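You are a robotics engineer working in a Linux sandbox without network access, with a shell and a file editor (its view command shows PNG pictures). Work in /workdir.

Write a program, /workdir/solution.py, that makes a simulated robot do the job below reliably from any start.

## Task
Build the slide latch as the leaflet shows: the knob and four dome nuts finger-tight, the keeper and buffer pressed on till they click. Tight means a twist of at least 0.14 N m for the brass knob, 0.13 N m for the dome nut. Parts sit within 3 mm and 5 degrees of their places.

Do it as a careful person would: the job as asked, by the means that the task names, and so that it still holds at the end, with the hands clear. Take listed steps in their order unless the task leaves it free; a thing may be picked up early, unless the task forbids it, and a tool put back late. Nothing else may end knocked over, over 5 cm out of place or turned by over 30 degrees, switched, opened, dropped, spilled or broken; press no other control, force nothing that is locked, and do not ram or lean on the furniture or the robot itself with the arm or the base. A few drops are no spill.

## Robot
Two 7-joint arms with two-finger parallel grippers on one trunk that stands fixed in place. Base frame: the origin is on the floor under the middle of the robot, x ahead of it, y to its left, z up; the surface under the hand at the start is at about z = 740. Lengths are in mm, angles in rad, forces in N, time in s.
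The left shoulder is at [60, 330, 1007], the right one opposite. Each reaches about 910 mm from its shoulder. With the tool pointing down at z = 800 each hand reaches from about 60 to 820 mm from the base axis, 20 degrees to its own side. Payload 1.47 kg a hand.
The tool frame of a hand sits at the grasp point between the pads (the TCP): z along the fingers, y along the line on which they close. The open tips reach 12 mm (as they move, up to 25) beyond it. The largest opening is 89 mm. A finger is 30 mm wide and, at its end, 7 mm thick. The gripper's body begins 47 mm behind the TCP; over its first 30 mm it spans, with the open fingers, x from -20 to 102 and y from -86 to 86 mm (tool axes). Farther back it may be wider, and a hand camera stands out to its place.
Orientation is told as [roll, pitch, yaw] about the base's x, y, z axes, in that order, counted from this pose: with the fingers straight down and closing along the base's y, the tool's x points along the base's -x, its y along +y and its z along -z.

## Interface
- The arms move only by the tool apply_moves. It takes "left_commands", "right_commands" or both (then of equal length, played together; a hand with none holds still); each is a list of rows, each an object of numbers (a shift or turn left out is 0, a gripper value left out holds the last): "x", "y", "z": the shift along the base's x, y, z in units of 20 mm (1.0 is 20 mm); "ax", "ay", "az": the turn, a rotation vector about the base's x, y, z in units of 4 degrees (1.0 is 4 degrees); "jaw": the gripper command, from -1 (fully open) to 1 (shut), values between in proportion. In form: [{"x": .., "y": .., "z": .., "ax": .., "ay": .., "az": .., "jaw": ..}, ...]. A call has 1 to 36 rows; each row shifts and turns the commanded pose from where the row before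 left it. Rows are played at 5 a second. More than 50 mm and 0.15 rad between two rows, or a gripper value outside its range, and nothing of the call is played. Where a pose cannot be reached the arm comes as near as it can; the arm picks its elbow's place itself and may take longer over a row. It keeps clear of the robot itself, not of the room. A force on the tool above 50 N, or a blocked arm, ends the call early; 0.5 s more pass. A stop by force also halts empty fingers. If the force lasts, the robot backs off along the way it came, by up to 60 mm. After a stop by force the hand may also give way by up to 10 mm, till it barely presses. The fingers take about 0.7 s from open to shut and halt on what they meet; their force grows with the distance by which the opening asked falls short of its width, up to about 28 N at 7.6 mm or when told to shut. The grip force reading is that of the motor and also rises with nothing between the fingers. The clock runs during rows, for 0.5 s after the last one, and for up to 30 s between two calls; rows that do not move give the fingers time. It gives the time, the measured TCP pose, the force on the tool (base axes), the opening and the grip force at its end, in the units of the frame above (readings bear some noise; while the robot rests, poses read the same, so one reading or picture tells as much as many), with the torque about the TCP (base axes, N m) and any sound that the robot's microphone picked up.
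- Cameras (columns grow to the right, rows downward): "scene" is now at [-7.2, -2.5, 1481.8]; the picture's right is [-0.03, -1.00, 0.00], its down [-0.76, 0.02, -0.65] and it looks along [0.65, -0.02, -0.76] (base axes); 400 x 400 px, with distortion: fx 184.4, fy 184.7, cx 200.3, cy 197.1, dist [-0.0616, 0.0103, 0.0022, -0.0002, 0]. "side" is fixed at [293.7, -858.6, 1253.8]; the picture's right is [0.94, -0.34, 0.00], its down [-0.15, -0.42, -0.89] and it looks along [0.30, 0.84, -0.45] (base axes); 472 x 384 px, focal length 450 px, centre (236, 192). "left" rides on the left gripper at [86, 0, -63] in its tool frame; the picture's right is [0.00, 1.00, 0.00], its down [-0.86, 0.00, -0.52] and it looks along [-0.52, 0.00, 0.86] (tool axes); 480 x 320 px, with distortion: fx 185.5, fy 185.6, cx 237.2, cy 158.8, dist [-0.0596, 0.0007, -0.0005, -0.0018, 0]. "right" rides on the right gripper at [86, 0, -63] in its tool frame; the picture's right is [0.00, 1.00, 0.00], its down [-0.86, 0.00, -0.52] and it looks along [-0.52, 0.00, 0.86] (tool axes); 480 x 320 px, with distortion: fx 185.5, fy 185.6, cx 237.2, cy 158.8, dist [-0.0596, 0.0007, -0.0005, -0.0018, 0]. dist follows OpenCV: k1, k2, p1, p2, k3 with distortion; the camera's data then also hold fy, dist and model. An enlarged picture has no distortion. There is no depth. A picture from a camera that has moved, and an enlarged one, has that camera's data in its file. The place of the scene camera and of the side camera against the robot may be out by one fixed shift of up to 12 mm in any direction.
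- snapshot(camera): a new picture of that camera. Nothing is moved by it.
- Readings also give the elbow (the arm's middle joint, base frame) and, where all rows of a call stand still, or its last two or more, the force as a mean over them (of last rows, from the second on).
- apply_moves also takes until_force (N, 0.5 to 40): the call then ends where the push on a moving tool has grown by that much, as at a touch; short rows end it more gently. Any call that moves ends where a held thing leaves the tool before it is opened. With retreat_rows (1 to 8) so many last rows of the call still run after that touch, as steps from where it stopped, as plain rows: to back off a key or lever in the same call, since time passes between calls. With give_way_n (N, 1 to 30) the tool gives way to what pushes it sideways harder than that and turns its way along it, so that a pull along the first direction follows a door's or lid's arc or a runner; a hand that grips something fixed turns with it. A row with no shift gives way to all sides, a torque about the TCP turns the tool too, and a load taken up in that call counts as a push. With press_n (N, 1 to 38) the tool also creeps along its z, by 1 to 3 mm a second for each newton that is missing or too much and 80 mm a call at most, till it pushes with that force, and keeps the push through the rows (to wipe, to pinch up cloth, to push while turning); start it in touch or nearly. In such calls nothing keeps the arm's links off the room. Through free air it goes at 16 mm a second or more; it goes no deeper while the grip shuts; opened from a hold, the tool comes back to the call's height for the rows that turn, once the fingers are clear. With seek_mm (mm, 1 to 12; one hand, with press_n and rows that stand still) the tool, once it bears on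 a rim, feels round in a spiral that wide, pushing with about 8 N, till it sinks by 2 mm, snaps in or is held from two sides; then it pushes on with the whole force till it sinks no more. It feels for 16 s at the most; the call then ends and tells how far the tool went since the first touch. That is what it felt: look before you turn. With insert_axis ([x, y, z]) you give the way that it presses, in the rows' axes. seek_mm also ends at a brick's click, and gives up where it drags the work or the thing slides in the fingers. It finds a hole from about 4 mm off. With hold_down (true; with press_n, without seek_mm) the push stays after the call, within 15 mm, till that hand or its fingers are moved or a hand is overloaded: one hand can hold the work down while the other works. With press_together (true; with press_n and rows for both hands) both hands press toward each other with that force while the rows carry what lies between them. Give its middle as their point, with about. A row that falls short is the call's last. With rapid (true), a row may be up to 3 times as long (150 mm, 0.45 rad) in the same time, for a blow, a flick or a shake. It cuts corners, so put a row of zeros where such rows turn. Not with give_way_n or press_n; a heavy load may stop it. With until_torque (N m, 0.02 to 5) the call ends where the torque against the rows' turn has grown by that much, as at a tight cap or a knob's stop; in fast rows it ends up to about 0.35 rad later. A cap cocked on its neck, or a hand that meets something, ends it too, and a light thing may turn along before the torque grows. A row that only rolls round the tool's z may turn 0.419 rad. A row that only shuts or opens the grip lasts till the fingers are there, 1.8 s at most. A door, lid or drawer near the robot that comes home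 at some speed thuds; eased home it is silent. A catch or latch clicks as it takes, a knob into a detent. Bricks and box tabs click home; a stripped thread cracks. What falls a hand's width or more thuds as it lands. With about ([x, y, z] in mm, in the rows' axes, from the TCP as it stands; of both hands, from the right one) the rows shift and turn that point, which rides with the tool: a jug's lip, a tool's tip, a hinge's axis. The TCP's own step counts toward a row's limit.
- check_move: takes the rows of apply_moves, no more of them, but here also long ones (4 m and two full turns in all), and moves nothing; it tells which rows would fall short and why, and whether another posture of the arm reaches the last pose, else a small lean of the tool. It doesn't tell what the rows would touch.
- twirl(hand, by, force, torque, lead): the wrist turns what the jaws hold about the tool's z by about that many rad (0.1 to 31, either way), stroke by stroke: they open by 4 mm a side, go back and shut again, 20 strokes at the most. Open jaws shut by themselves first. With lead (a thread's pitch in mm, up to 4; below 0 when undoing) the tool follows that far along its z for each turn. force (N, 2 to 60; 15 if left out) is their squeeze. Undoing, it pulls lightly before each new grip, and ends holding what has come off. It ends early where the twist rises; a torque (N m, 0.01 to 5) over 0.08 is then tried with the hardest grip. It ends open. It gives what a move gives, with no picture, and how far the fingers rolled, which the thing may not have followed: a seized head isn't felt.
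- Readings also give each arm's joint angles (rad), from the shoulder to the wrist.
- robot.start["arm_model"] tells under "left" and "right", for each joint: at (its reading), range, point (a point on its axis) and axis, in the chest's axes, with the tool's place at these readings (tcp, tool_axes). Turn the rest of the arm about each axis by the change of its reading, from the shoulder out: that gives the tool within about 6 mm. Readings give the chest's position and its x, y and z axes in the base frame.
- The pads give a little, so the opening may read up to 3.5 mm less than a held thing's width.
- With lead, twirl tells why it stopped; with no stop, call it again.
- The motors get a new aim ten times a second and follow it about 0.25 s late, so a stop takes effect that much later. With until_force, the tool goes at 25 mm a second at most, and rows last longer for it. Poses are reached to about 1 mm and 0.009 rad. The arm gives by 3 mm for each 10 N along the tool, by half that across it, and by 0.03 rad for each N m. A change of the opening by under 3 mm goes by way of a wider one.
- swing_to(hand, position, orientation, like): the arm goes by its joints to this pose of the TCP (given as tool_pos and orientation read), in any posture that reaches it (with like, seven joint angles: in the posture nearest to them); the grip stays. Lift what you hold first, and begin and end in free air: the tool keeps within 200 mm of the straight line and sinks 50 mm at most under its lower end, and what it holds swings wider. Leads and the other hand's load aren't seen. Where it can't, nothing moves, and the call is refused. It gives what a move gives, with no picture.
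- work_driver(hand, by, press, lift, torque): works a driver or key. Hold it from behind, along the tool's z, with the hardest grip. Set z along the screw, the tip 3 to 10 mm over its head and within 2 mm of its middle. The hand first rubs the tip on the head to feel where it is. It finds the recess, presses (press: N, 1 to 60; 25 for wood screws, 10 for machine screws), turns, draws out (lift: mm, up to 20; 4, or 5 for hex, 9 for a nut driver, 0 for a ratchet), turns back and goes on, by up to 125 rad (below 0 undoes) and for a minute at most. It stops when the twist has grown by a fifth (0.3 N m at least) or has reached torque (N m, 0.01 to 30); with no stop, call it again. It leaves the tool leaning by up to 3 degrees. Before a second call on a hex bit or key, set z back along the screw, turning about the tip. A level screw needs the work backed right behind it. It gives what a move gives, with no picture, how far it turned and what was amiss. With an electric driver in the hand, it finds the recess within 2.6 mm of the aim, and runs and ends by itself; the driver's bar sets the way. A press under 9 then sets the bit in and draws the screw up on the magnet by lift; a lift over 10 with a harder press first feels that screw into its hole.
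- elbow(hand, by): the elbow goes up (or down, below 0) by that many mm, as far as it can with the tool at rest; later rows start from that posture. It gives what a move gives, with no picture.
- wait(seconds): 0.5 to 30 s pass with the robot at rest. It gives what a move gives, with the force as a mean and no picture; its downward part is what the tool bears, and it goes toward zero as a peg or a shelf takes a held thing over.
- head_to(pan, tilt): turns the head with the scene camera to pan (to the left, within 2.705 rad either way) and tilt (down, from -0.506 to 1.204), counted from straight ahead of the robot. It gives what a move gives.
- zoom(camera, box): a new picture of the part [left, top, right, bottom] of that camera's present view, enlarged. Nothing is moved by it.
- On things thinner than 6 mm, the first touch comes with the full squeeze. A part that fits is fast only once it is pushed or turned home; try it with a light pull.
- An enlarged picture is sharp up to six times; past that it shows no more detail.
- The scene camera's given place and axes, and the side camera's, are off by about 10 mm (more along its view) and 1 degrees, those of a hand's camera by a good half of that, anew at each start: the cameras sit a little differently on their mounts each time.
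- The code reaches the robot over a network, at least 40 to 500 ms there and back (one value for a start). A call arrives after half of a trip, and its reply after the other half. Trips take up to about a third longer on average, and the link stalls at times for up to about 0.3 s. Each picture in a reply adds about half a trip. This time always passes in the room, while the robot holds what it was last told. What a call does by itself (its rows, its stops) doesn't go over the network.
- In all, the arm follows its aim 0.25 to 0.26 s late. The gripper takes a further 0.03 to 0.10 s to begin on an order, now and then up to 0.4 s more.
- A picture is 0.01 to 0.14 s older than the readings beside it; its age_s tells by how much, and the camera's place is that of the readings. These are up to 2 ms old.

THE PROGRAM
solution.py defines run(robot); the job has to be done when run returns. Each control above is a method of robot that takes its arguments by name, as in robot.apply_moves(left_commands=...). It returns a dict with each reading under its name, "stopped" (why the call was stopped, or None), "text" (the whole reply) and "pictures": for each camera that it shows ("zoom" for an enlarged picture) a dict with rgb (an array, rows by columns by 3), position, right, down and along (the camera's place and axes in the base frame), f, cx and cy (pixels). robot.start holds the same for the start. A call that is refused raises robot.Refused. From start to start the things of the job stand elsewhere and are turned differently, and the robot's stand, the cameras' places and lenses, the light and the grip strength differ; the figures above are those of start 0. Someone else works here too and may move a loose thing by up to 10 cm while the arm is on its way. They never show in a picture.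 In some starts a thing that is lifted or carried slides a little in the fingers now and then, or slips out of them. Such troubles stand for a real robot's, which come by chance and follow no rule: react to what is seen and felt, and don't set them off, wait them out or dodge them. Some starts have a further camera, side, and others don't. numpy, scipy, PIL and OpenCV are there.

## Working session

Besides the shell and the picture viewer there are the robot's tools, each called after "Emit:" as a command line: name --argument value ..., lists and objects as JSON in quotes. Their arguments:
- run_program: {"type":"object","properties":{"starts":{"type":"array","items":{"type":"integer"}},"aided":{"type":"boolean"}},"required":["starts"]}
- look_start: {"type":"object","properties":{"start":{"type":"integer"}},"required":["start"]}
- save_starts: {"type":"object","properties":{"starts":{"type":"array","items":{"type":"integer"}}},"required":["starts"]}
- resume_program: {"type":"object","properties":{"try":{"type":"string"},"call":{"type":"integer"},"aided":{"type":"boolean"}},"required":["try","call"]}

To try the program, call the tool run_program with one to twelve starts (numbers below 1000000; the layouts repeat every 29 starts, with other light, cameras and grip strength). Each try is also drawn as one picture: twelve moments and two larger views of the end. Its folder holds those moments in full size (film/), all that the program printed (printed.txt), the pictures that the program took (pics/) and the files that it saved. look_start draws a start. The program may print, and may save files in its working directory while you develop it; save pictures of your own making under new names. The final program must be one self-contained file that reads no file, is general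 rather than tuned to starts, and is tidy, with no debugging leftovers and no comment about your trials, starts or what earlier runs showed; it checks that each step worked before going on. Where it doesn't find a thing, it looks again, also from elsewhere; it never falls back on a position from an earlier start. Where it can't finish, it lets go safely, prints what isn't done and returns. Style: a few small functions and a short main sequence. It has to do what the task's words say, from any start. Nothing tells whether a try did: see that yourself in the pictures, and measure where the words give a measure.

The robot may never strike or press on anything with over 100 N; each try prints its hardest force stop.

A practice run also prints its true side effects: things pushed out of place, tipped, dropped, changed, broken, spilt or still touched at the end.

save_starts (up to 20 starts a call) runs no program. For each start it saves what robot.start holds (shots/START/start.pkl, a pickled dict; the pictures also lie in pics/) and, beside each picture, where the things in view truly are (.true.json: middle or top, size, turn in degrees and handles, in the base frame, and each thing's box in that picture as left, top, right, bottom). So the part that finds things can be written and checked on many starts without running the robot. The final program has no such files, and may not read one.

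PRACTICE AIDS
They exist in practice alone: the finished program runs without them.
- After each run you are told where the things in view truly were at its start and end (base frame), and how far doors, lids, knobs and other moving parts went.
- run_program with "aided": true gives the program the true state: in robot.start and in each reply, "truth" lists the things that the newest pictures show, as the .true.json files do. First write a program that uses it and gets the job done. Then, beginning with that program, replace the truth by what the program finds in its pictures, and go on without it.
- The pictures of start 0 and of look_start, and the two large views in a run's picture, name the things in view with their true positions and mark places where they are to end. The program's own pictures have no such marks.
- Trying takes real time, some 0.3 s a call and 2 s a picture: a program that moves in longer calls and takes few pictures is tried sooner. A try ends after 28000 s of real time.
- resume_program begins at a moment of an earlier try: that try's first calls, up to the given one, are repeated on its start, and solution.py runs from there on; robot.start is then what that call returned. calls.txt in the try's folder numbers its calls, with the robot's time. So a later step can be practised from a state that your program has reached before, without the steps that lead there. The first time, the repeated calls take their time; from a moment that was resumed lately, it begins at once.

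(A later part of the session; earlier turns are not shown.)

```bash
cd /workdir; cat dev/src/3_vision* dev/src/4_arms*
```

```text
# ---------------------------------------------------------------- vision

MAP_SIZE = (900, 1400)


def on_map(points):
    """Column and row on the map of the table, which shows it as the robot faces it."""
    return (700, 1050) - np.asarray(points)[..., 1::-1]


def paint(picture, pixels, value):
    cv2.fillConvexPoly(picture, cv2.convexHull(np.round(pixels).astype(np.int32)), value)


def disc(size):
    return cv2.getStructuringElement(cv2.MORPH_ELLIPSE, (size, size))


def morph(mask, operation, size):
    return cv2.morphologyEx(np.uint8(mask), operation, disc(size)) > 0


def grown(mask, margin):
    return morph(mask, cv2.MORPH_DILATE, 2 * margin + 1)


def hidden(hulls, points, eye):
    """Which of the points lie behind one of the convex hulls, seen from the eye."""
    behind = np.zeros(len(points), bool)
    for planes in hulls:
        start = points @ planes[:, :3].T + planes[:, 3] + 0.25
        end = eye @ planes[:, :3].T + planes[:, 3] + 0.25
        crossing = start / np.where(start == end, 1, start - end)
        enter = np.where(start > 0, np.where(end <= 0, crossing, 2), 0).max(1)
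        leave = np.where((start <= 0) & (end > 0), crossing, 1).min(1)
        behind |= enter < leave
    return behind


class View:
    """An enlarged picture, the camera's pose and the solids that may stand in the way."""

    def __init__(self, rgb, focal, centre, camera, screens=()):
        self.rgb, self.focal, self.centre, self.camera = rgb, focal, centre, camera
        self.size = np.array(rgb.shape[1::-1])
        self.screens = list(screens)

    @cached_property
    def hulls(self):
        return [ConvexHull(corners).equations for corners in self.screens]

    def pixels(self, points, pose=np.eye(4)):
        seen = carry(inv(self.camera) @ pose, points)
        return seen[..., :2] / np.maximum(seen[..., 2:], 1) * self.focal + self.centre

    def scale(self, pose):
        """Pixels per mm at this pose."""
        return self.focal / (inv(self.camera) @ pose)[2, 3]

    def ground(self, pixel, z):
        """The point at height z that this pixel shows."""
        ray = self.camera[:3, :3] @ np.r_[(pixel - self.centre) / self.focal, 1]
        return self.camera[:3, 3] + ray * (z - self.camera[2, 3]) / ray[2]

    def colours(self, pixels):
        pixels = np.asarray(pixels, np.float32)
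        return cv2.remap(self.rgb, pixels[..., 0], pixels[..., 1], cv2.INTER_CUBIC, borderMode=cv2.BORDER_REPLICATE)

    def inside(self, pixels, border=4):
        return ((pixels > border) & (pixels < self.size - border)).all(-1)

    def covered(self, solids):
        """A mask of the pixels that these solids cover."""
        mask = np.zeros(self.rgb.shape[:2], np.uint8)
        for corners in solids:
            paint(mask, self.pixels(corners), 1)
        return mask > 0

    def from_above(self):
        """The same sight redrawn on the map of the table, a pixel to the mm, and a mask of what it shows."""
        eye = self.camera[:3, 3]
        camera = frame(*eye, -PI / 2, 0, PI)
        top = View(np.zeros(MAP_SIZE), eye[2] - TABLE_Z, on_map(eye), camera, self.screens)
        corners = box((500, 600), (0, 100), (TABLE_Z,))
        warp = cv2.getPerspectiveTransform(*(view.pixels(corners).astype(np.float32) for view in (self, top)))
        top.rgb = cv2.warpPerspective(self.rgb, warp, MAP_SIZE[::-1], borderMode=cv2.BORDER_REPLICATE)
        shown = cv2.warpPerspective(np.float32(~self.covered(self.screens)), warp, MAP_SIZE[::-1]) > 0.99
        return top, shown

    def contour(self, shape, pose):
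        """The shape's points that show as edges, their pixels and the edges' normals."""
        eye = (inv(pose) @ self.camera)[:3, 3]
        sight = eye - shape.points
        sight /= norm(sight, axis=1, keepdims=True)
        facing = np.abs((sight * shape.ways).sum(1))
        shown = np.where(shape.skin, facing < 0.034, facing < 0.96) & self.inside(self.pixels(shape.points, pose))
        tangents = np.where(shape.skin[:, None], np.cross(shape.ways, sight), shape.ways)[shown]
        points = shape.points[shown]
        shown = ~hidden(shape.hulls, points, eye) & ~hidden(self.hulls, carry(pose, points), self.camera[:3, 3])
        points, pixels = points[shown], self.pixels(points[shown], pose)
        along = self.pixels(points + 0.1 * tangents[shown], pose) - pixels
        return points, pixels, along[:, ::-1] * (-1, 1) / norm(along, axis=1, keepdims=True)

    def edge_offsets(self, pixels, normals, reach):
        """How far along each normal the likeliest edge lies, in pixels, and how strong it is."""
        steps = np.arange(-np.ceil(reach) - 1, np.ceil(reach) + 1.1, 0.5)
        lines = pixels[:, None] + normals[:, None] * steps[:, None]
        sideways = normals[:, None, ::-1] * (1, -1)
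        profile = np.mean([self.colours(lines + sideways * shift) for shift in (-2, -1, 0, 1, 2)], 0)
        slope, steps = norm(profile[:, 2:] - profile[:, :-2], axis=2), steps[2:-2]
        before, here, after = slope[:, :-2], slope[:, 1:-1], slope[:, 2:]
        merit = np.sqrt(here) * (here > before) * (here >= after) * np.exp(-(steps / reach) ** 2)
        best = np.arange(len(pixels)), merit.argmax(1)
        vertex = (before - after)[best] / np.minimum((before - 2 * here + after)[best], -1e-6) / 4
        return steps[best[1]] + np.clip(vertex, -0.5, 0.5), here[best] * (merit[best] > 0)

    def edge_field(self, shrink):
        """The local edge direction as cosine and sine of twice its angle, faded out where there is no edge."""
        small = cv2.resize(self.rgb, None, fx=shrink, fy=shrink, interpolation=cv2.INTER_AREA)
        across, down = (cv2.Sobel(small, -1, *order) / 8 for order in ((1, 0), (0, 1)))
        tensor = np.dstack([(across ** 2 - down ** 2).sum(2), 2 * (across * down).sum(2)])
        field = tensor / ((across ** 2 + down ** 2).sum(2, keepdims=True) + 25)
        return cv2.GaussianBlur(field, (0, 0), 0.7)

    def matcher(self, shape, point, shifts):
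        """A function that scores a pose near the point, for each of the shifts, by the edges that it lies on."""
        shrink = min(1.0, 1.3 / self.scale(frame(*point)))
        offsets = np.round((self.pixels(point + shifts) - self.pixels(point)) * shrink).astype(int)
        span = np.abs(offsets).max() + 1
        field = np.pad(self.edge_field(shrink), ((span, span + 2), (span, span + 2), (0, 0)))
        cells = (offsets + span) @ (1, 2 * span + 1)

        def scores(pose):
            _, pixels, normals = self.contour(shape, pose)
            doubled = np.c_[normals[:, 0] ** 2 - normals[:, 1] ** 2, 2 * normals.prod(1)].astype(np.float32)
            total = np.zeros((2 * span + 1,) * 2, np.float32)
            for (u, v), way in zip(((pixels + 0.5) * shrink).astype(int), doubled):
                total += field[v:v + 2 * span + 1, u:u + 2 * span + 1] @ way
            return total.ravel()[cells] / (len(pixels) + 10)

        return scores


def search(shape, views, guesses, radius, rises=(0,)):
    """The guess that matches the views best, shifted by up to the radius and by one of the rises: (score, pose)."""
    steps = np.linspace(-radius, radius, 2 * int(radius / 0.75) + 1)
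    shifts = box(steps, steps, rises)
    matchers = [view.matcher(shape, carry(guesses[0], shape.points.mean(0)), shifts) for view in views]
    best = -1.0, guesses[0]
    for guess in guesses:
        scores = sum(matcher(guess) for matcher in matchers) / len(views)
        if scores.max() > best[0]:
            best = scores.max(), shifted(guess, shifts[scores.argmax()])
    return best


def fit(shape, views, placed, spread, reaches, x=0.0):
    """Finds the unknowns x for which the shape at placed(x, view) lies on the edges in the views.

    spread is each unknown's likely size; reaches tells round by round how far to look for an edge, in mm.
    Gives x and the share of the contour that was matched.
    """
    spread = np.array(spread, float)
    x, matched = x + 0 * spread, [[False]]
    for reach in reaches:
        rows, gaps, matched = [np.diag(1 / spread)], [-x / spread], [[False] * 5]
        for view in views:
            pose = placed(x, view)
            points, pixels, normals = view.contour(shape, pose)
            if not len(points):
                continue
            scale = view.scale(pose)
            offsets, strength = view.edge_offsets(pixels, normals, max(2.0, reach * scale))
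            slopes = [((view.pixels(points, placed(x + step, view)) - pixels) * normals).sum(1) / 1e-4
                      for step in np.eye(len(x)) * 1e-4]
            weight = np.sqrt(np.minimum(strength / 8, 1) * (strength > 1.5)) / (1 + (2 * offsets / scale / reach) ** 2)
            rows.append(np.transpose(slopes) * weight[:, None] / scale / reach)
            gaps.append(offsets * weight / scale / reach)
            matched.append(np.clip(strength / 5 - 0.1, 0, 1) * (np.abs(offsets) < 0.7 + 0.33 * scale))
        x = x + np.linalg.lstsq(np.vstack(rows), np.concatenate(gaps), rcond=None)[0]
    return x, np.concatenate(matched).mean()


def refine(shape, views, pose, spread, reaches=(2, 1.5, 1, 1, 0.7, 0.5, 0.5)):
    """The pose that fits the views best, near the given one, and the share of the contour that was matched."""
    x, share = fit(shape, views, lambda x, view: pose @ nudge(x), spread, reaches)
    return pose @ nudge(x), share


# ---------------------------------------------------------------- arms

DOWN = np.diag([-1.0, 1.0, -1.0, 1.0])
CAMERA_ON_TOOL = frame(86, 0, -63, pitch=-0.5438) @ frame(yaw=PI / 2)
REACH = 636  # from shoulder to wrist, with the elbow still a little bent
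FULL_OPENING = 89
PLUMB = [0, 0, -1]


class Link:
    """The robot, its newest readings and all that it has heard."""

    def __init__(self, robot):
        self.robot = robot
        self.state = robot.start
        self.sounds = []
        self.arms = [Arm(self, "right"), Arm(self, "left")]

    def call(self, control, **arguments):
        try:
            reply = getattr(self.robot, control)(**arguments)
        except self.robot.Refused as refusal:
            raise Trouble(f"{control} was refused: {refusal}") from None
        if "left_tool_pos" in reply:
            self.state = reply
        self.sounds += str(reply.get("heard", "")).replace(",", " ").split()
        return reply


class Arm:
    def __init__(self, link, side):
        self.link, self.side = link, side
        self.sign = 1 if side == "left" else -1
        self.shoulder = np.array([60, 330 * self.sign, 1007.0])
        self.rest = frame(340, 480 * self.sign, 985, PI) @ DOWN
        self.mount = CAMERA_ON_TOOL
        self.load = None

    def read(self, name):
        return np.array(self.link.state[f"{self.side}_{name}"], float)

    @property
    def pose(self):
        return frame(*self.read("tool_pos"), *self.read("orientation")[::-1]) @ DOWN

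    @property
    def opening(self):
        return float(self.read("width"))

    def heading(self, point):
        return np.arctan2(point[1] - self.shoulder[1], point[0] - self.shoulder[0])

    def spin(self, pose):
        """The wrist's turn at a pose: 0 with the camera on the far side, and at its stops near +-PI."""
        return wrap(yaw_of(pose @ DOWN) - self.heading(pose[:3, 3]) - PI)

    def stretch(self, pose):
        """The distance from shoulder to wrist that a pose needs."""
        way = carry(pose, (0, 0, -246.8)) - self.shoulder
        along = way @ pose[:3, 2]
        return np.hypot(along, norm(way - along * pose[:3, 2]) - 76)

    def reaches(self, pose):
        return 190 < self.stretch(pose) < REACH and abs(self.spin(pose)) < 2.45 and pose[1, 3] * self.sign > -260

    def drawn_in(self, pose):
        """The pose, shifted toward the shoulder if it is out of reach."""
        heading = self.heading(pose[:3, 3])
        return shifted(pose, min(0, REACH + 4 - self.stretch(pose)) * np.array([np.cos(heading), np.sin(heading), 0]))

    def path(self, target, step, start=None):
        """Poses from here to the target, turning the way that the wrist's stops allow."""
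        start = self.pose if start is None else start
        wound = self.sign * self.read("joint angles")[6]
        turn = self.spin(target) - wound - wrap(self.spin(start) - wound)
        turn += self.heading(target[:3, 3]) - self.heading(start[:3, 3])
        leans = [turn_between(frame(yaw=yaw_of(pose @ DOWN)), pose @ DOWN) for pose in (start, target)]
        leans = [lean @ frame(yaw=yaw_of(pose @ DOWN))[:3, :3] for lean, pose in zip(leans, (start, target))]
        shift = shift_between(start, target)
        count = int(max(norm(shift) / step, (abs(turn) + norm(leans[1] - leans[0])) / 0.14)) + 1
        return [frame(*start[:3, 3] + shift * share, yaw_of(start @ DOWN) + turn * share)
                @ nudge(np.r_[0, 0, 0, leans[0] + (leans[1] - leans[0]) * share]) @ DOWN
                for share in np.linspace(0, 1, count + 1)[1:]]

    def play(self, steps, **options):
        """Plays the steps, each a pose of the tool or an opening of the jaws; gives the reason if it was stopped."""
        rows, pose = [], self.pose
        for step in steps:
            if np.isscalar(step):
                rows.append({"jaw": float(np.clip(1 - 2 * step / FULL_OPENING, -1, 1))})
            else:
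                move = np.r_[shift_between(pose, step) / 20, np.degrees(turn_between(pose, step)) / 4]
                rows.append(dict(zip(("x", "y", "z", "ax", "ay", "az"), move.tolist())))
                pose = step
        for first in range(0, len(rows), 36):
            reply = self.link.call("apply_moves", **{f"{self.side}_commands": rows[first:first + 36]}, **options)
            if reply["stopped"]:
                return reply["stopped"]
        return None

    def follow(self, poses, opening=None):
        """Goes through the poses in free air, and makes sure that it arrives."""
        stopped = self.play(poses if opening is None or abs(opening - self.opening) < 1.5 else [opening] + poses)
        if not stopped and norm(shift_between(self.pose, poses[-1])) > 4:
            stopped = self.play(self.path(poses[-1], 20))
        if stopped or norm(shift_between(self.pose, poses[-1])) > 8 or norm(turn_between(self.pose, poses[-1])) > 0.08:
            raise Trouble(f"the {self.side} hand did not get where it should ({stopped or 'out of reach'})")

    def move(self, target, step=45):
        self.follow([self.drawn_in(pose) for pose in self.path(target, step)])

    def settle(self, target, tolerance):
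        """Works off what is left of the way to the target."""
        for gain in (1, 0.8, 0.7, 0.6, 0.6):
            shift, turn = shift_between(self.pose, target), turn_between(self.pose, target)
            if norm(shift * (1, 1, 0.7)) < tolerance and norm(turn) < 0.014:
                break
            self.follow(self.path(turned(shifted(self.pose, gain * shift), self.pose[:3, 3], gain * turn), 10))

    def feel(self, target, force, step=1.2):
        """Goes toward the target till something resists with this force; tells whether anything did."""
        stopped = self.play(self.path(target, step), until_force=force)
        if stopped and "left the tool" in stopped:
            raise Trouble("the part left the fingers")
        return bool(stopped)

    def relax(self, limit=3.5):
        """Gives way till the tool bears next to no force."""
        for _ in range(4):
            force = self.read("contact_force")
            if norm(force) > limit:
                self.play([shifted(self.pose, force * (0.12, 0.12, 0.25))])

    def set_jaws(self, opening):
        self.play([opening])

    @property
    def tangled(self):
        return np.abs(self.read("joint angles")[[2, 4]]).max() > 0.5

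    def untangle(self):
        """Swings to rest in the posture with the elbow up."""
        like = [-self.sign * self.heading(self.rest[:3, 3]), -0.3, 0, 2.4, 0, 1.0, 0]
        self.link.call("swing_to", hand=self.side, position=self.rest[:3, 3].tolist(), orientation=[0, 0, PI], like=like)

    def look(self, points, screens=()):
        """An enlarged picture of these points from the hand's camera."""
        self.link.call("wait", seconds=0.5)
        camera, lens = self.pose @ self.mount, self.link.robot.start["pictures"][self.side]
        seen = carry(inv(camera), points)
        flat = seen[:, :2] / np.maximum(seen[:, 2:], 1)
        square = np.minimum((flat ** 2).sum(1, keepdims=True), 3)
        pixels = flat * (1 + lens["dist"][0] * square + lens["dist"][1] * square ** 2) * lens["f"]
        size = np.array(lens["rgb"].shape[1::-1])
        low, high = (np.clip(corner + (lens["cx"], lens["cy"]), 0, size) for corner in (pixels.min(0), pixels.max(0)))
        half = size / 2 * np.clip(((high - low) / size).max(), 1 / 6, 0.9)
        middle = np.clip((low + high) / 2, half, size - half)
        reply = self.link.call("zoom", camera=self.side, box=np.r_[middle - half, middle + half].tolist())
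        fingers = [carry(self.pose, solid) for solid in finger_solids(self.opening, 0.7)]
        picture = reply["pictures"]["zoom"]
        rgb = cv2.GaussianBlur(picture["rgb"].astype(np.float32), (0, 0), 0.8)
        return View(rgb, picture["f"], np.array([picture["cx"], picture["cy"]]) - 0.5, camera, fingers + list(screens))

    def viewpoint(self, point, distance, spin=0.0, tilt=0.0):
        """A tool pose from which the camera sees the point clear of the fingers, leaning as the reach demands."""
        heading = self.heading(point)
        pose = frame(yaw=heading + PI + spin, pitch=tilt) @ DOWN
        pose[:3, 3] = point - carry(pose @ self.mount, (0, -0.2 * distance, distance))
        for lean in np.arange(0, 0.9, 0.05):
            leant = turned(pose, point, lean * np.array([np.sin(heading), -np.cos(heading), 0]))
            if self.stretch(leant) < REACH - 10:
                return leant
        raise Trouble(f"the {self.side} hand cannot get a look at {np.round(point)}")
```

```bash
cd /workdir; cat dev/src/5_base* dev/src/6_bench* dev/src/7_plan*
```

```text
# ---------------------------------------------------------------- the base and the cameras

def find_base(arm):
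    """Looks over the table till it sees the base; gives its rough pose."""
    for y in (-100, -300, 100):
        arm.move(frame(400, y, 1080, 0, -0.3) @ DOWN)
        view = arm.look(box((440, 830), (y - 230, y + 320), (PLATE_Z,)))
        guesses = [frame(630, y + 45, PLATE_Z, yaw - PI / 2) for yaw in np.arange(-0.15, 0.16, 0.03)]
        _, rough = search(BASE, [view.from_above()[0]], guesses, 220)
        base, share = max((sight_base(view, rough @ frame(yaw=yaw)) for yaw in (0, PI)), key=lambda found: found[1])
        if share > 0.7:
            return frame(*view.ground(view.pixels(base[:3, 3]), PLATE_Z), yaw_of(base))
    raise Trouble("the base was not found")


def sight_base(view, base):
    """Where the base seems to be in a view whose camera pose is only roughly known, and how well it matches."""
    best = base, 0.0
    for z in (0, 5, -5, 10, -10, 15, -15):
        _, rough = search(BASE, [view], [base @ frame(z=z, yaw=yaw) for yaw in (-0.02, -0.01, 0, 0.01, 0.02)], 25)
        found = refine(BASE, [view], rough, (3, 3, 5, 0.01, 0.01, 0.02), (3, 3, 2, 2, 1.5, 1.5, 1, 1, 0.7, 0.5, 0.5))
        best = max(best, found, key=lambda found: found[1])
        if best[1] > 0.85:
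            break
    return best


def calibrate(arm, base, doubt):
    """Sets the pose of the hand's camera from views of the base; gives the base's pose, in doubt by so many mm."""
    spread = np.r_[6, 6, 6, 0.015, 0.015, 0.015, doubt * np.array([1, 1, 0.05, 0.002])]
    x, marks = 0 * spread, []

    def placed(x, view):
        return view.camera @ inv(view.camera @ nudge(x[:6])) @ base @ frame(*x[6:])

    def gaps(x):
        return np.concatenate([x / spread] + [(view.pixels(points[::20], placed(x, view)) - pixels[::20]).ravel()
                                              for view, (points, pixels, _) in marks])

    for along, spin, tilt, distance in calibration_looks(arm, base):
        arm.move(arm.viewpoint(carry(base, (along, 0, 10)), distance, spin, tilt))
        view = arm.look(carry(base, box((along - 70, along + 70), (-40, 40), (0,))))
        seen, share = sight_base(view, placed(x, view))
        if share > 0.7:
            marks.append((view, view.contour(BASE, seen)))
            x = least_squares(gaps, x, x_scale=spread, loss="soft_l1").x
    x, share = fit(BASE, [view for view, _ in marks], placed, spread, (1, 0.7, 0.5, 0.5, 0.5), x)
    debug('calibrated', arm.side, len(marks), round(share, 2), x * np.r_[1, 1, 1, 1e3, 1e3, 1e3, 1, 1, 1, 1e3])
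    if len(marks) < 3 or share < 0.7:
        raise Trouble(f"the {arm.side} camera could not be set against the base")
    arm.mount = arm.mount @ nudge(x[:6])
    return base @ frame(*x[6:])


def calibration_looks(arm, base):
    """Where along the base to look, with which spin and tilt of the hand, and from how far."""
    near = 90 * np.sign(arm.sign * base[1, 0])
    far = -near if arm.sign * base[1, 3] > -50 else 0
    return ((near / 3, 0, 0.5, 230), (near / 3, -1.7 * arm.sign, 0.1, 190), (far, 0, 0, 180), (near, 0, 0, 180),
            (near / 3, 1.7 * arm.sign, 0.1, 190))
# ---------------------------------------------------------------- what lies on the table

class Sight:
    """A view redrawn on the map and sorted into bare table and all else."""

    def __init__(self, view):
        self.view = view
        self.top, shown = view.from_above()
        log = np.log(np.maximum(self.top.rgb, 0) + 10)
        light, green, warm = log.mean(2), log @ np.float32([-0.5, 1, -0.5]), log @ np.float32([0.5, 0, -0.5])
        plain = shown & (np.abs(warm) < 0.25) & (light > 4)
        if plain.sum() < 500:
            raise Trouble("no table in view")
        plain &= green >= np.percentile(green[plain], 60)
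        light, green, warm = (tone - np.median(tone[plain]) for tone in (light, green, warm))
        edgy = morph(np.hypot(cv2.Sobel(light, -1, 1, 0), cv2.Sobel(light, -1, 0, 1)) > 0.45, cv2.MORPH_CLOSE, 5)
        odd = (np.hypot(green, warm / 1.5) > 0.052) | (light < -0.7) | (light > 0.45) | edgy
        shown = morph(shown, cv2.MORPH_ERODE, 7)
        odd = morph(morph(odd & shown, cv2.MORPH_CLOSE, 3), cv2.MORPH_OPEN, 5)
        table = np.zeros(MAP_SIZE, np.uint8)
        paint(table, np.argwhere(morph(shown & ~odd, cv2.MORPH_OPEN, 13) | plain & ~shown)[:, ::-1], 1)
        self.frame = shown & table.any(0)
        self.beyond = ~np.maximum.accumulate(shown)
        self.pale = self.frame & odd & (light > -0.25)
        self.shown = shown & morph(table, cv2.MORPH_ERODE, 5)
        self.odd = self.shown & odd
        red, brass = (warm > 0.2) & (green < -0.25), (warm > 0.13) & (green > -0.1)
        self.colours = {"red": red, "brass": brass, "dark": (light < -0.25) & ~red & ~brass, "grey": ~red & ~brass}

    def outline(self, part):
        return grown(self.top.covered(part.solids), 1)

    def overlap(self, part):
        """How well the part's outline and colour agree with what is not bare table."""
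        outline = self.outline(part)
        seen = outline & self.shown
        whole = seen.sum() > 0.6 * outline.sum() and self.view.inside(self.view.pixels(part.surroundings(6))).all()
        if not whole or self.colours[part.kind.colour][seen].mean() < 0.3:
            return 0.0
        return (seen & self.odd).sum() / (seen | self.odd & grown(outline, 8)).sum()

    def recognise(self, blob):
        """The part that explains the blob best, if any does."""
        best, found = 0.58, None
        for kind in KINDS:
            for guesses in self.guesses(kind, blob):
                for radius in (1, 0.25 * np.sqrt(blob.sum()) + 8):
                    part = Part(kind, search(kind.shape, [self.view], guesses, radius)[1])
                    share = locate(part, self.view, radius / 10)
                    score = self.overlap(part) * (0.6 + 0.4 * share)
                    debug("    ?", kind.name, part.pose[:2, 3], round(score, 2), round(share, 2), round(self.overlap(part), 2))
                    if score > best:
                        best, found = score, part
        return found

    def guesses(self, kind, blob):
        """Poses in which a part of this kind might make up the blob, in a list for each way that it can lie."""
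        middle, sides, angle = cv2.minAreaRect(cv2.findNonZero(np.uint8(blob)))
        size = np.ptp(kind.bounds, axis=0)
        if not 0.7 < max(sides) / size.max() < 2.2 + 15 / size.max() or self.colours[kind.colour][blob].mean() < 0.2:
            return []
        if size[1] > 60:
            yaws = -np.radians(angle + 90 * (sides[1] > sides[0])) + np.arange(-7, 8) * 2.2 / size[1]
        else:
            yaws = np.arange(0, kind.period + 0.01, 0.13)
        x, y, _ = self.top.ground(np.array(middle), TABLE_Z + size[2] / 2)
        return [[frame(x, y, TABLE_Z, yaw) for yaw in yaws]]

    def parts(self):
        """Finds the parts, and strikes them from what is unexplained."""
        found, waiting = [], blobs(self.odd)
        while waiting:
            blob = waiting.pop()
            part = self.recognise(blob)
            if part:
                found.append(part)
                self.odd &= ~grown(self.outline(part), 3)
                waiting += blobs(blob & morph(self.odd, cv2.MORPH_OPEN, 9))
        return found


def blobs(mask, least=130, most=9000):
    count, labels, stats, _ = cv2.connectedComponentsWithStats(np.uint8(mask))
    return [labels == label for label in range(1, count) if least < stats[label, cv2.CC_STAT_AREA] < most]


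def locate(part, view, doubt=3.0):
    """Fits the pose of a part that lies on something level to the view; gives the share of its edges found."""
    start = part.pose

    def placed(x, _):
        return turned(shifted(start, (x[0], x[1], 0)), start[:3, 3] + (x[0], x[1], 0), (0, 0, x[2]))

    x, share = fit(part.kind.shape, [view], placed, (doubt, doubt, 0.05), (2, 1.5, 1, 1, 0.7, 0.5, 0.5))
    part.pose = placed(x, view)
    return share


def spot(part, view, radius=10):
    """Finds the part anew within the radius of where it was; gives the share of its edges found."""
    step = min(0.13, 2 / np.ptp(part.kind.bounds, axis=0).max())
    guesses = [part.pose @ frame(yaw=step * count) for count in (range(-4, 5) if part.kind.period else [0])]
    options = [Part(part.kind, search(part.kind.shape, [view], guesses, within)[1]) for within in (1, 4, radius)]
    shares = [locate(option, view) for option in options]
    part.pose = options[np.argmax(shares)].pose
    return max(shares)


def changes(before, after, solids):
    """The places on these solids where two views from one place differ, the largest first."""
    corners = box((500, 700), (-100, 100), (PLATE_Z,))
    warp = cv2.getPerspectiveTransform(*(view.pixels(corners).astype(np.float32) for view in (before, after)))
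    old = cv2.warpPerspective(before.rgb, warp, after.size, borderMode=cv2.BORDER_REPLICATE)
    region = after.covered(solids)
    old = old * np.median((after.rgb[region] + 1) / (old[region] + 1), 0).astype(np.float32)
    old, new = np.log(np.maximum(old, 0) + 20), np.log(np.maximum(after.rgb, 0) + 20)
    gap = np.maximum(new - cv2.dilate(old, disc(3)), cv2.erode(old, disc(3)) - new).max(2)
    found = blobs(morph(morph(gap > 0.15, cv2.MORPH_CLOSE, 7), cv2.MORPH_OPEN, 5), 120, np.inf)
    found = sorted((blob for blob in found if (blob & region).sum() > 80), key=np.sum, reverse=True)
    return [after.ground(np.array(ndimage.center_of_mass(blob)[::-1]), PLATE_Z + 12) for blob in found]


RESTS = frame(), frame(pitch=PI / 2), frame(roll=PI / 2), frame(roll=PI)


def climb(kind, views, pose):
    """Tips and turns a pose by ever smaller steps while it matches the views better."""
    for step in (0.3, 0.3, 0.15, 0.15, 0.07, 0.07):
        middle = Part(kind, pose).middle
        turns = box((0, -step, step), (0, -step, step), (0, -step, step)) * min(1, 40 / kind.size)
        _, pose = search(kind.shape, views, [turned(pose, middle, turn) for turn in turns], 3, np.arange(-4.5, 5, 1.5))
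    return pose


def identify(part, views, heights):
    """Finds how a part lies near its place on this map of heights; gives the share of its edges found."""
    kind, (x, y, _), options = part.kind, part.middle, []
    floors = map_values(heights, part.middle + lattice(box(*[(-kind.size / 2, kind.size / 2)] * 2, (0,)), 4))
    rises = np.arange(0, floors.min() - floors.max() - 1, -1.5)
    for rest in RESTS:
        yaws = np.arange(0, (kind.period if abs(rest[2, 2]) > 0.5 else 2 * PI) + 0.01, min(0.2, 5 / kind.size))
        guesses = [kind.lying(frame(yaw=yaw) @ rest, x, y, floors.max()) for yaw in yaws]
        _, rough = search(kind.shape, views, guesses, 10 + kind.size / 4, rises)
        for start in rough, climb(kind, views, rough):
            pose, share = refine(kind.shape, views, start, (2, 2, 2, 0.1, 0.1, 0.1), (2, 2, 1.5, 1.5, 1, 1, 0.7, 0.5, 0.5))
            count = sum(len(view.contour(kind.shape, pose)[0]) for view in views)
            sunk = -clearance(cv2.erode(heights, disc(7)), pose, kind.shape.points)
            score = share * count / (count + 30) + 0.06 * (tilt_of(pose) < 0.3) - 0.05 * np.clip(sunk - 1.5, 0, 5)
            debug("    ? rest", round(score, 2), round(share, 2), count, round(sunk, 1), Part(kind, pose).middle, round(np.degrees(tilt_of(pose))))
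            options.append((score, share, pose))
    _, share, part.pose = max(options, key=lambda option: option[0])
    return share


class Bench:
    """What is known of the table: the base, the parts built in, the loose ones and all else that stands there."""

    def __init__(self, base):
        self.base = base
        self.built, self.loose = [], []
        self.table, self.clutter, self.card = np.zeros((3,) + MAP_SIZE, bool)

    def fixed(self, without=None):
        """The solids of the base and of what is built on it."""
        built = (part.solids for part in self.built if part is not without)
        return sum(built, [carry(self.base, solid) for solid in BASE.solids])

    def solids(self, without=None):
        return sum((part.solids for part in self.loose if part is not without), self.fixed(without))

    def scan(self, view):
        """Takes in all that the view shows."""
        sight = Sight(view)
        found = sight.parts()
        kept = [part for part in self.loose if (sight.odd | ~sight.shown)[sight.outline(part)].mean() > 0.6]
        self.loose = found + kept
        rest = ~grown(sight.top.covered(sum((part.solids for part in self.loose), [])), 4)
        card = morph(morph(sight.pale & rest, cv2.MORPH_CLOSE, 3), cv2.MORPH_OPEN, 9)
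        card[int(on_map(self.base[:3, 3])[1]) - 60:] = False
        self.card[sight.frame] = False
        for blob in blobs(card, 2000, np.inf):
            self.card |= blob & (grown(blob, 3) & sight.beyond).any()
        self.clutter[sight.shown] = morph(sight.odd & rest, cv2.MORPH_OPEN, 7)[sight.shown]
        self.table |= sight.shown

    def heights(self, without=None):
        """The map of how high things stand. The leaflets lean back from their feet."""
        heights = np.float32(TABLE_Z + 25 * self.clutter)
        behind = np.cumsum(np.maximum.accumulate(self.card[::-1]), 0)[::-1]
        heights = np.maximum(heights, np.float32(TABLE_Z + (behind > 0) * np.minimum(20 + 2.9 * behind, 275)))
        for corners in sorted(self.solids(without), key=lambda corners: corners[:, 2].max()):
            paint(heights, on_map(corners), corners[:, 2].max())
        return heights


def map_values(picture, points):
    columns, rows = np.clip(np.round(on_map(points)), 0, np.subtract(MAP_SIZE[::-1], 1)).astype(int).T
    return picture[rows, columns]


def clearance(heights, pose, points):
    """How far the points, carried by the pose, stay above all that stands on the table."""
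    points = carry(pose, points)
    return (points[:, 2] - map_values(heights, points)).min()
# ---------------------------------------------------------------- planning

TILTS = 0, 0.06, 0.12, -0.12, 0.18, 0.24, -0.24, 0.3, 0.36, -0.36, 0.48, 0.6
FIRST_TURN = PI / 6  # by which a thread is started
DETOUR = 3.5  # the cost of setting a part down and taking it up again


@dataclass
class Grip:
    """A hand at a handle, turned about the part's axis and tilted about the line on which the fingers close."""
    arm: Arm
    handle: Handle
    turn: float
    tilt: float
    aside: float = 0  # how far it is shifted along the pads
    play: float = 10  # by how much the open jaws are wider than the handle

    @property
    def opening(self):
        return min(self.handle.width + self.play, FULL_OPENING)

    @cached_property
    def pose(self):
        """The tool's pose in the frame of the part."""
        height = self.handle.tips + 15 * abs(np.sin(self.tilt))
        aside = np.clip(np.clip(30 * self.tilt, -11, 11) + self.aside, -self.handle.slack, self.handle.slack)
        return (frame(0, 0, height, self.turn + self.handle.yaw + PI / 2)
                @ frame(-aside, self.handle.offset, pitch=self.tilt) @ DOWN @ frame(z=-tip_depth(self.handle.width)))


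class Room:
    """The room that the things on the table leave for a hand."""

    def __init__(self, bench, without=None):
        heights = bench.heights(without)
        self.tight, self.ample, self.wide = (cv2.dilate(heights, disc(size)) for size in (3, 9, 25))

    def cost(self, arm, pose, opening):
        """How awkward a pose of the tool is; infinite if it is out of reach or the hand would touch something."""
        points = hand_points(round(opening))
        if not (arm.reaches(pose) and arm.reaches(raised(pose, 25))) or clearance(self.tight, pose, points) < 0:
            return np.inf
        cramped = clearance(self.ample, pose, points) < 0
        across = min(0, arm.sign * pose[1, 3]) / 200
        return 0.6 * cramped + 0.3 * across ** 2 + 0.1 * arm.spin(pose) ** 2 + 0.4 * (arm.stretch(pose) / REACH) ** 12

    def grip_cost(self, grip, pose):
        return self.cost(grip.arm, pose @ grip.pose, grip.opening)

    def best_turn(self, arm, kind, hold, width, pose):
        """Of all poses of a held part that serve as well as this one, the easiest to bring it to: (cost, pose)."""
        threaded = kind.joint == "thread"
        poses = [pose @ frame(yaw=turn) for turn in (np.arange(12) * FIRST_TURN if threaded else kind.turns)]
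        costs = np.array([self.cost(arm, pose @ inv(hold), width + 10) for pose in poses])
        costs = np.maximum(costs, np.roll(costs, threaded))
        return costs.min(), poses[costs.argmin()]


@dataclass
class Plan:
    cost: float
    part: Part
    grip: Grip
    direct: bool  # whether this grip can take the part to its seat


def plan_pick(arms, room, part, seat):
    """The best way to take a loose part."""
    kind, best = part.kind, Plan(np.inf, part, None, False)
    for aside, tilt, arm, handle in product((0, 7, -7, 15, -15, 22, -22), TILTS, arms, kind.handles):
        cost = (3 if tilt > 0 else -5) * tilt + 0.12 * abs(aside)
        onward, suits = DETOUR, handle is kind.handles[0] and abs(tilt) < 0.4
        if cost + 0.3 + DETOUR * (not suits) > best.cost:
            continue
        if suits:
            hold = inv(Grip(arm, handle, 0, tilt, aside).pose)
            onward = min(onward, room.best_turn(arm, kind, hold, handle.width, seat)[0])
        for turn, play in product(kind.turns, (18, 10, 6)):
            grip = Grip(arm, handle, turn, tilt, aside, play)
            total = cost + room.grip_cost(grip, part.pose) + 5 / (grip.opening - handle.width) + onward
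            if total < best.cost:
                best = Plan(total, part, grip, onward < DETOUR)
    return best


def plan_spot(arms, bench, load, seat):
    """A free place on the table from which the held part can be taken to its seat."""
    room, kind = Room(bench), load.part.kind
    ideal = min(bench.base[0, 3] - 130, 520), bench.base[1, 3] / 2, TABLE_Z
    footprint = lattice(kind.bounds * (1, 1, 0), 6)
    table = morph(bench.table, cv2.MORPH_ERODE, 41)
    shifts = sorted(box(np.arange(-200, 101, 20), np.arange(-300, 301, 20), (0,)), key=norm)
    for shift, yaw in product(shifts, (0, PI / 4, -PI / 4, PI / 2)):
        place = frame(*ideal + shift, yaw_of(seat) + yaw)
        if map_values(table, carry(place, footprint)).all() and clearance(room.wide, place, footprint) >= 0:
            cost, place = load.best_turn(room, place)
            if cost < 1 and plan_pick(arms, room, Part(kind, place), seat).direct:
                return place
    raise Trouble(f"there is no room to set the {kind.name} down")


def plan_strokes(arms, room, part):
    """The grip at which strokes round a threaded part begin, and the angle of each stroke."""
    options = []
    for arm, tilt in product(arms, (0, 0.06, 0.12, 0.18, 0.24, 0.3, 0.36)):
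        grips = [Grip(arm, part.kind.handles[0], turn, tilt) for turn in np.arange(12) * PI / 6]
        costs = [room.grip_cost(grip, part.pose) for grip in grips]
        for first, count in product(range(0, 12, 2 if part.kind.period else 1), (2, 4, 6, 8)):
            swept = [(first - step) % 12 for step in range(count + 1)]
            spins = [arm.spin(part.pose @ grips[index].pose) for index in swept]
            if (np.diff(spins) < 0).all():
                cost = max(costs[index] for index in swept) + 8 * tilt + 6 / count
                options.append((cost, grips[first], count * PI / 6))
    cost, grip, angle = min(options, key=lambda option: option[0])
    if cost == np.inf:
        raise Trouble(f"no hand can turn the {part.kind.name}")
    return grip, angle
```

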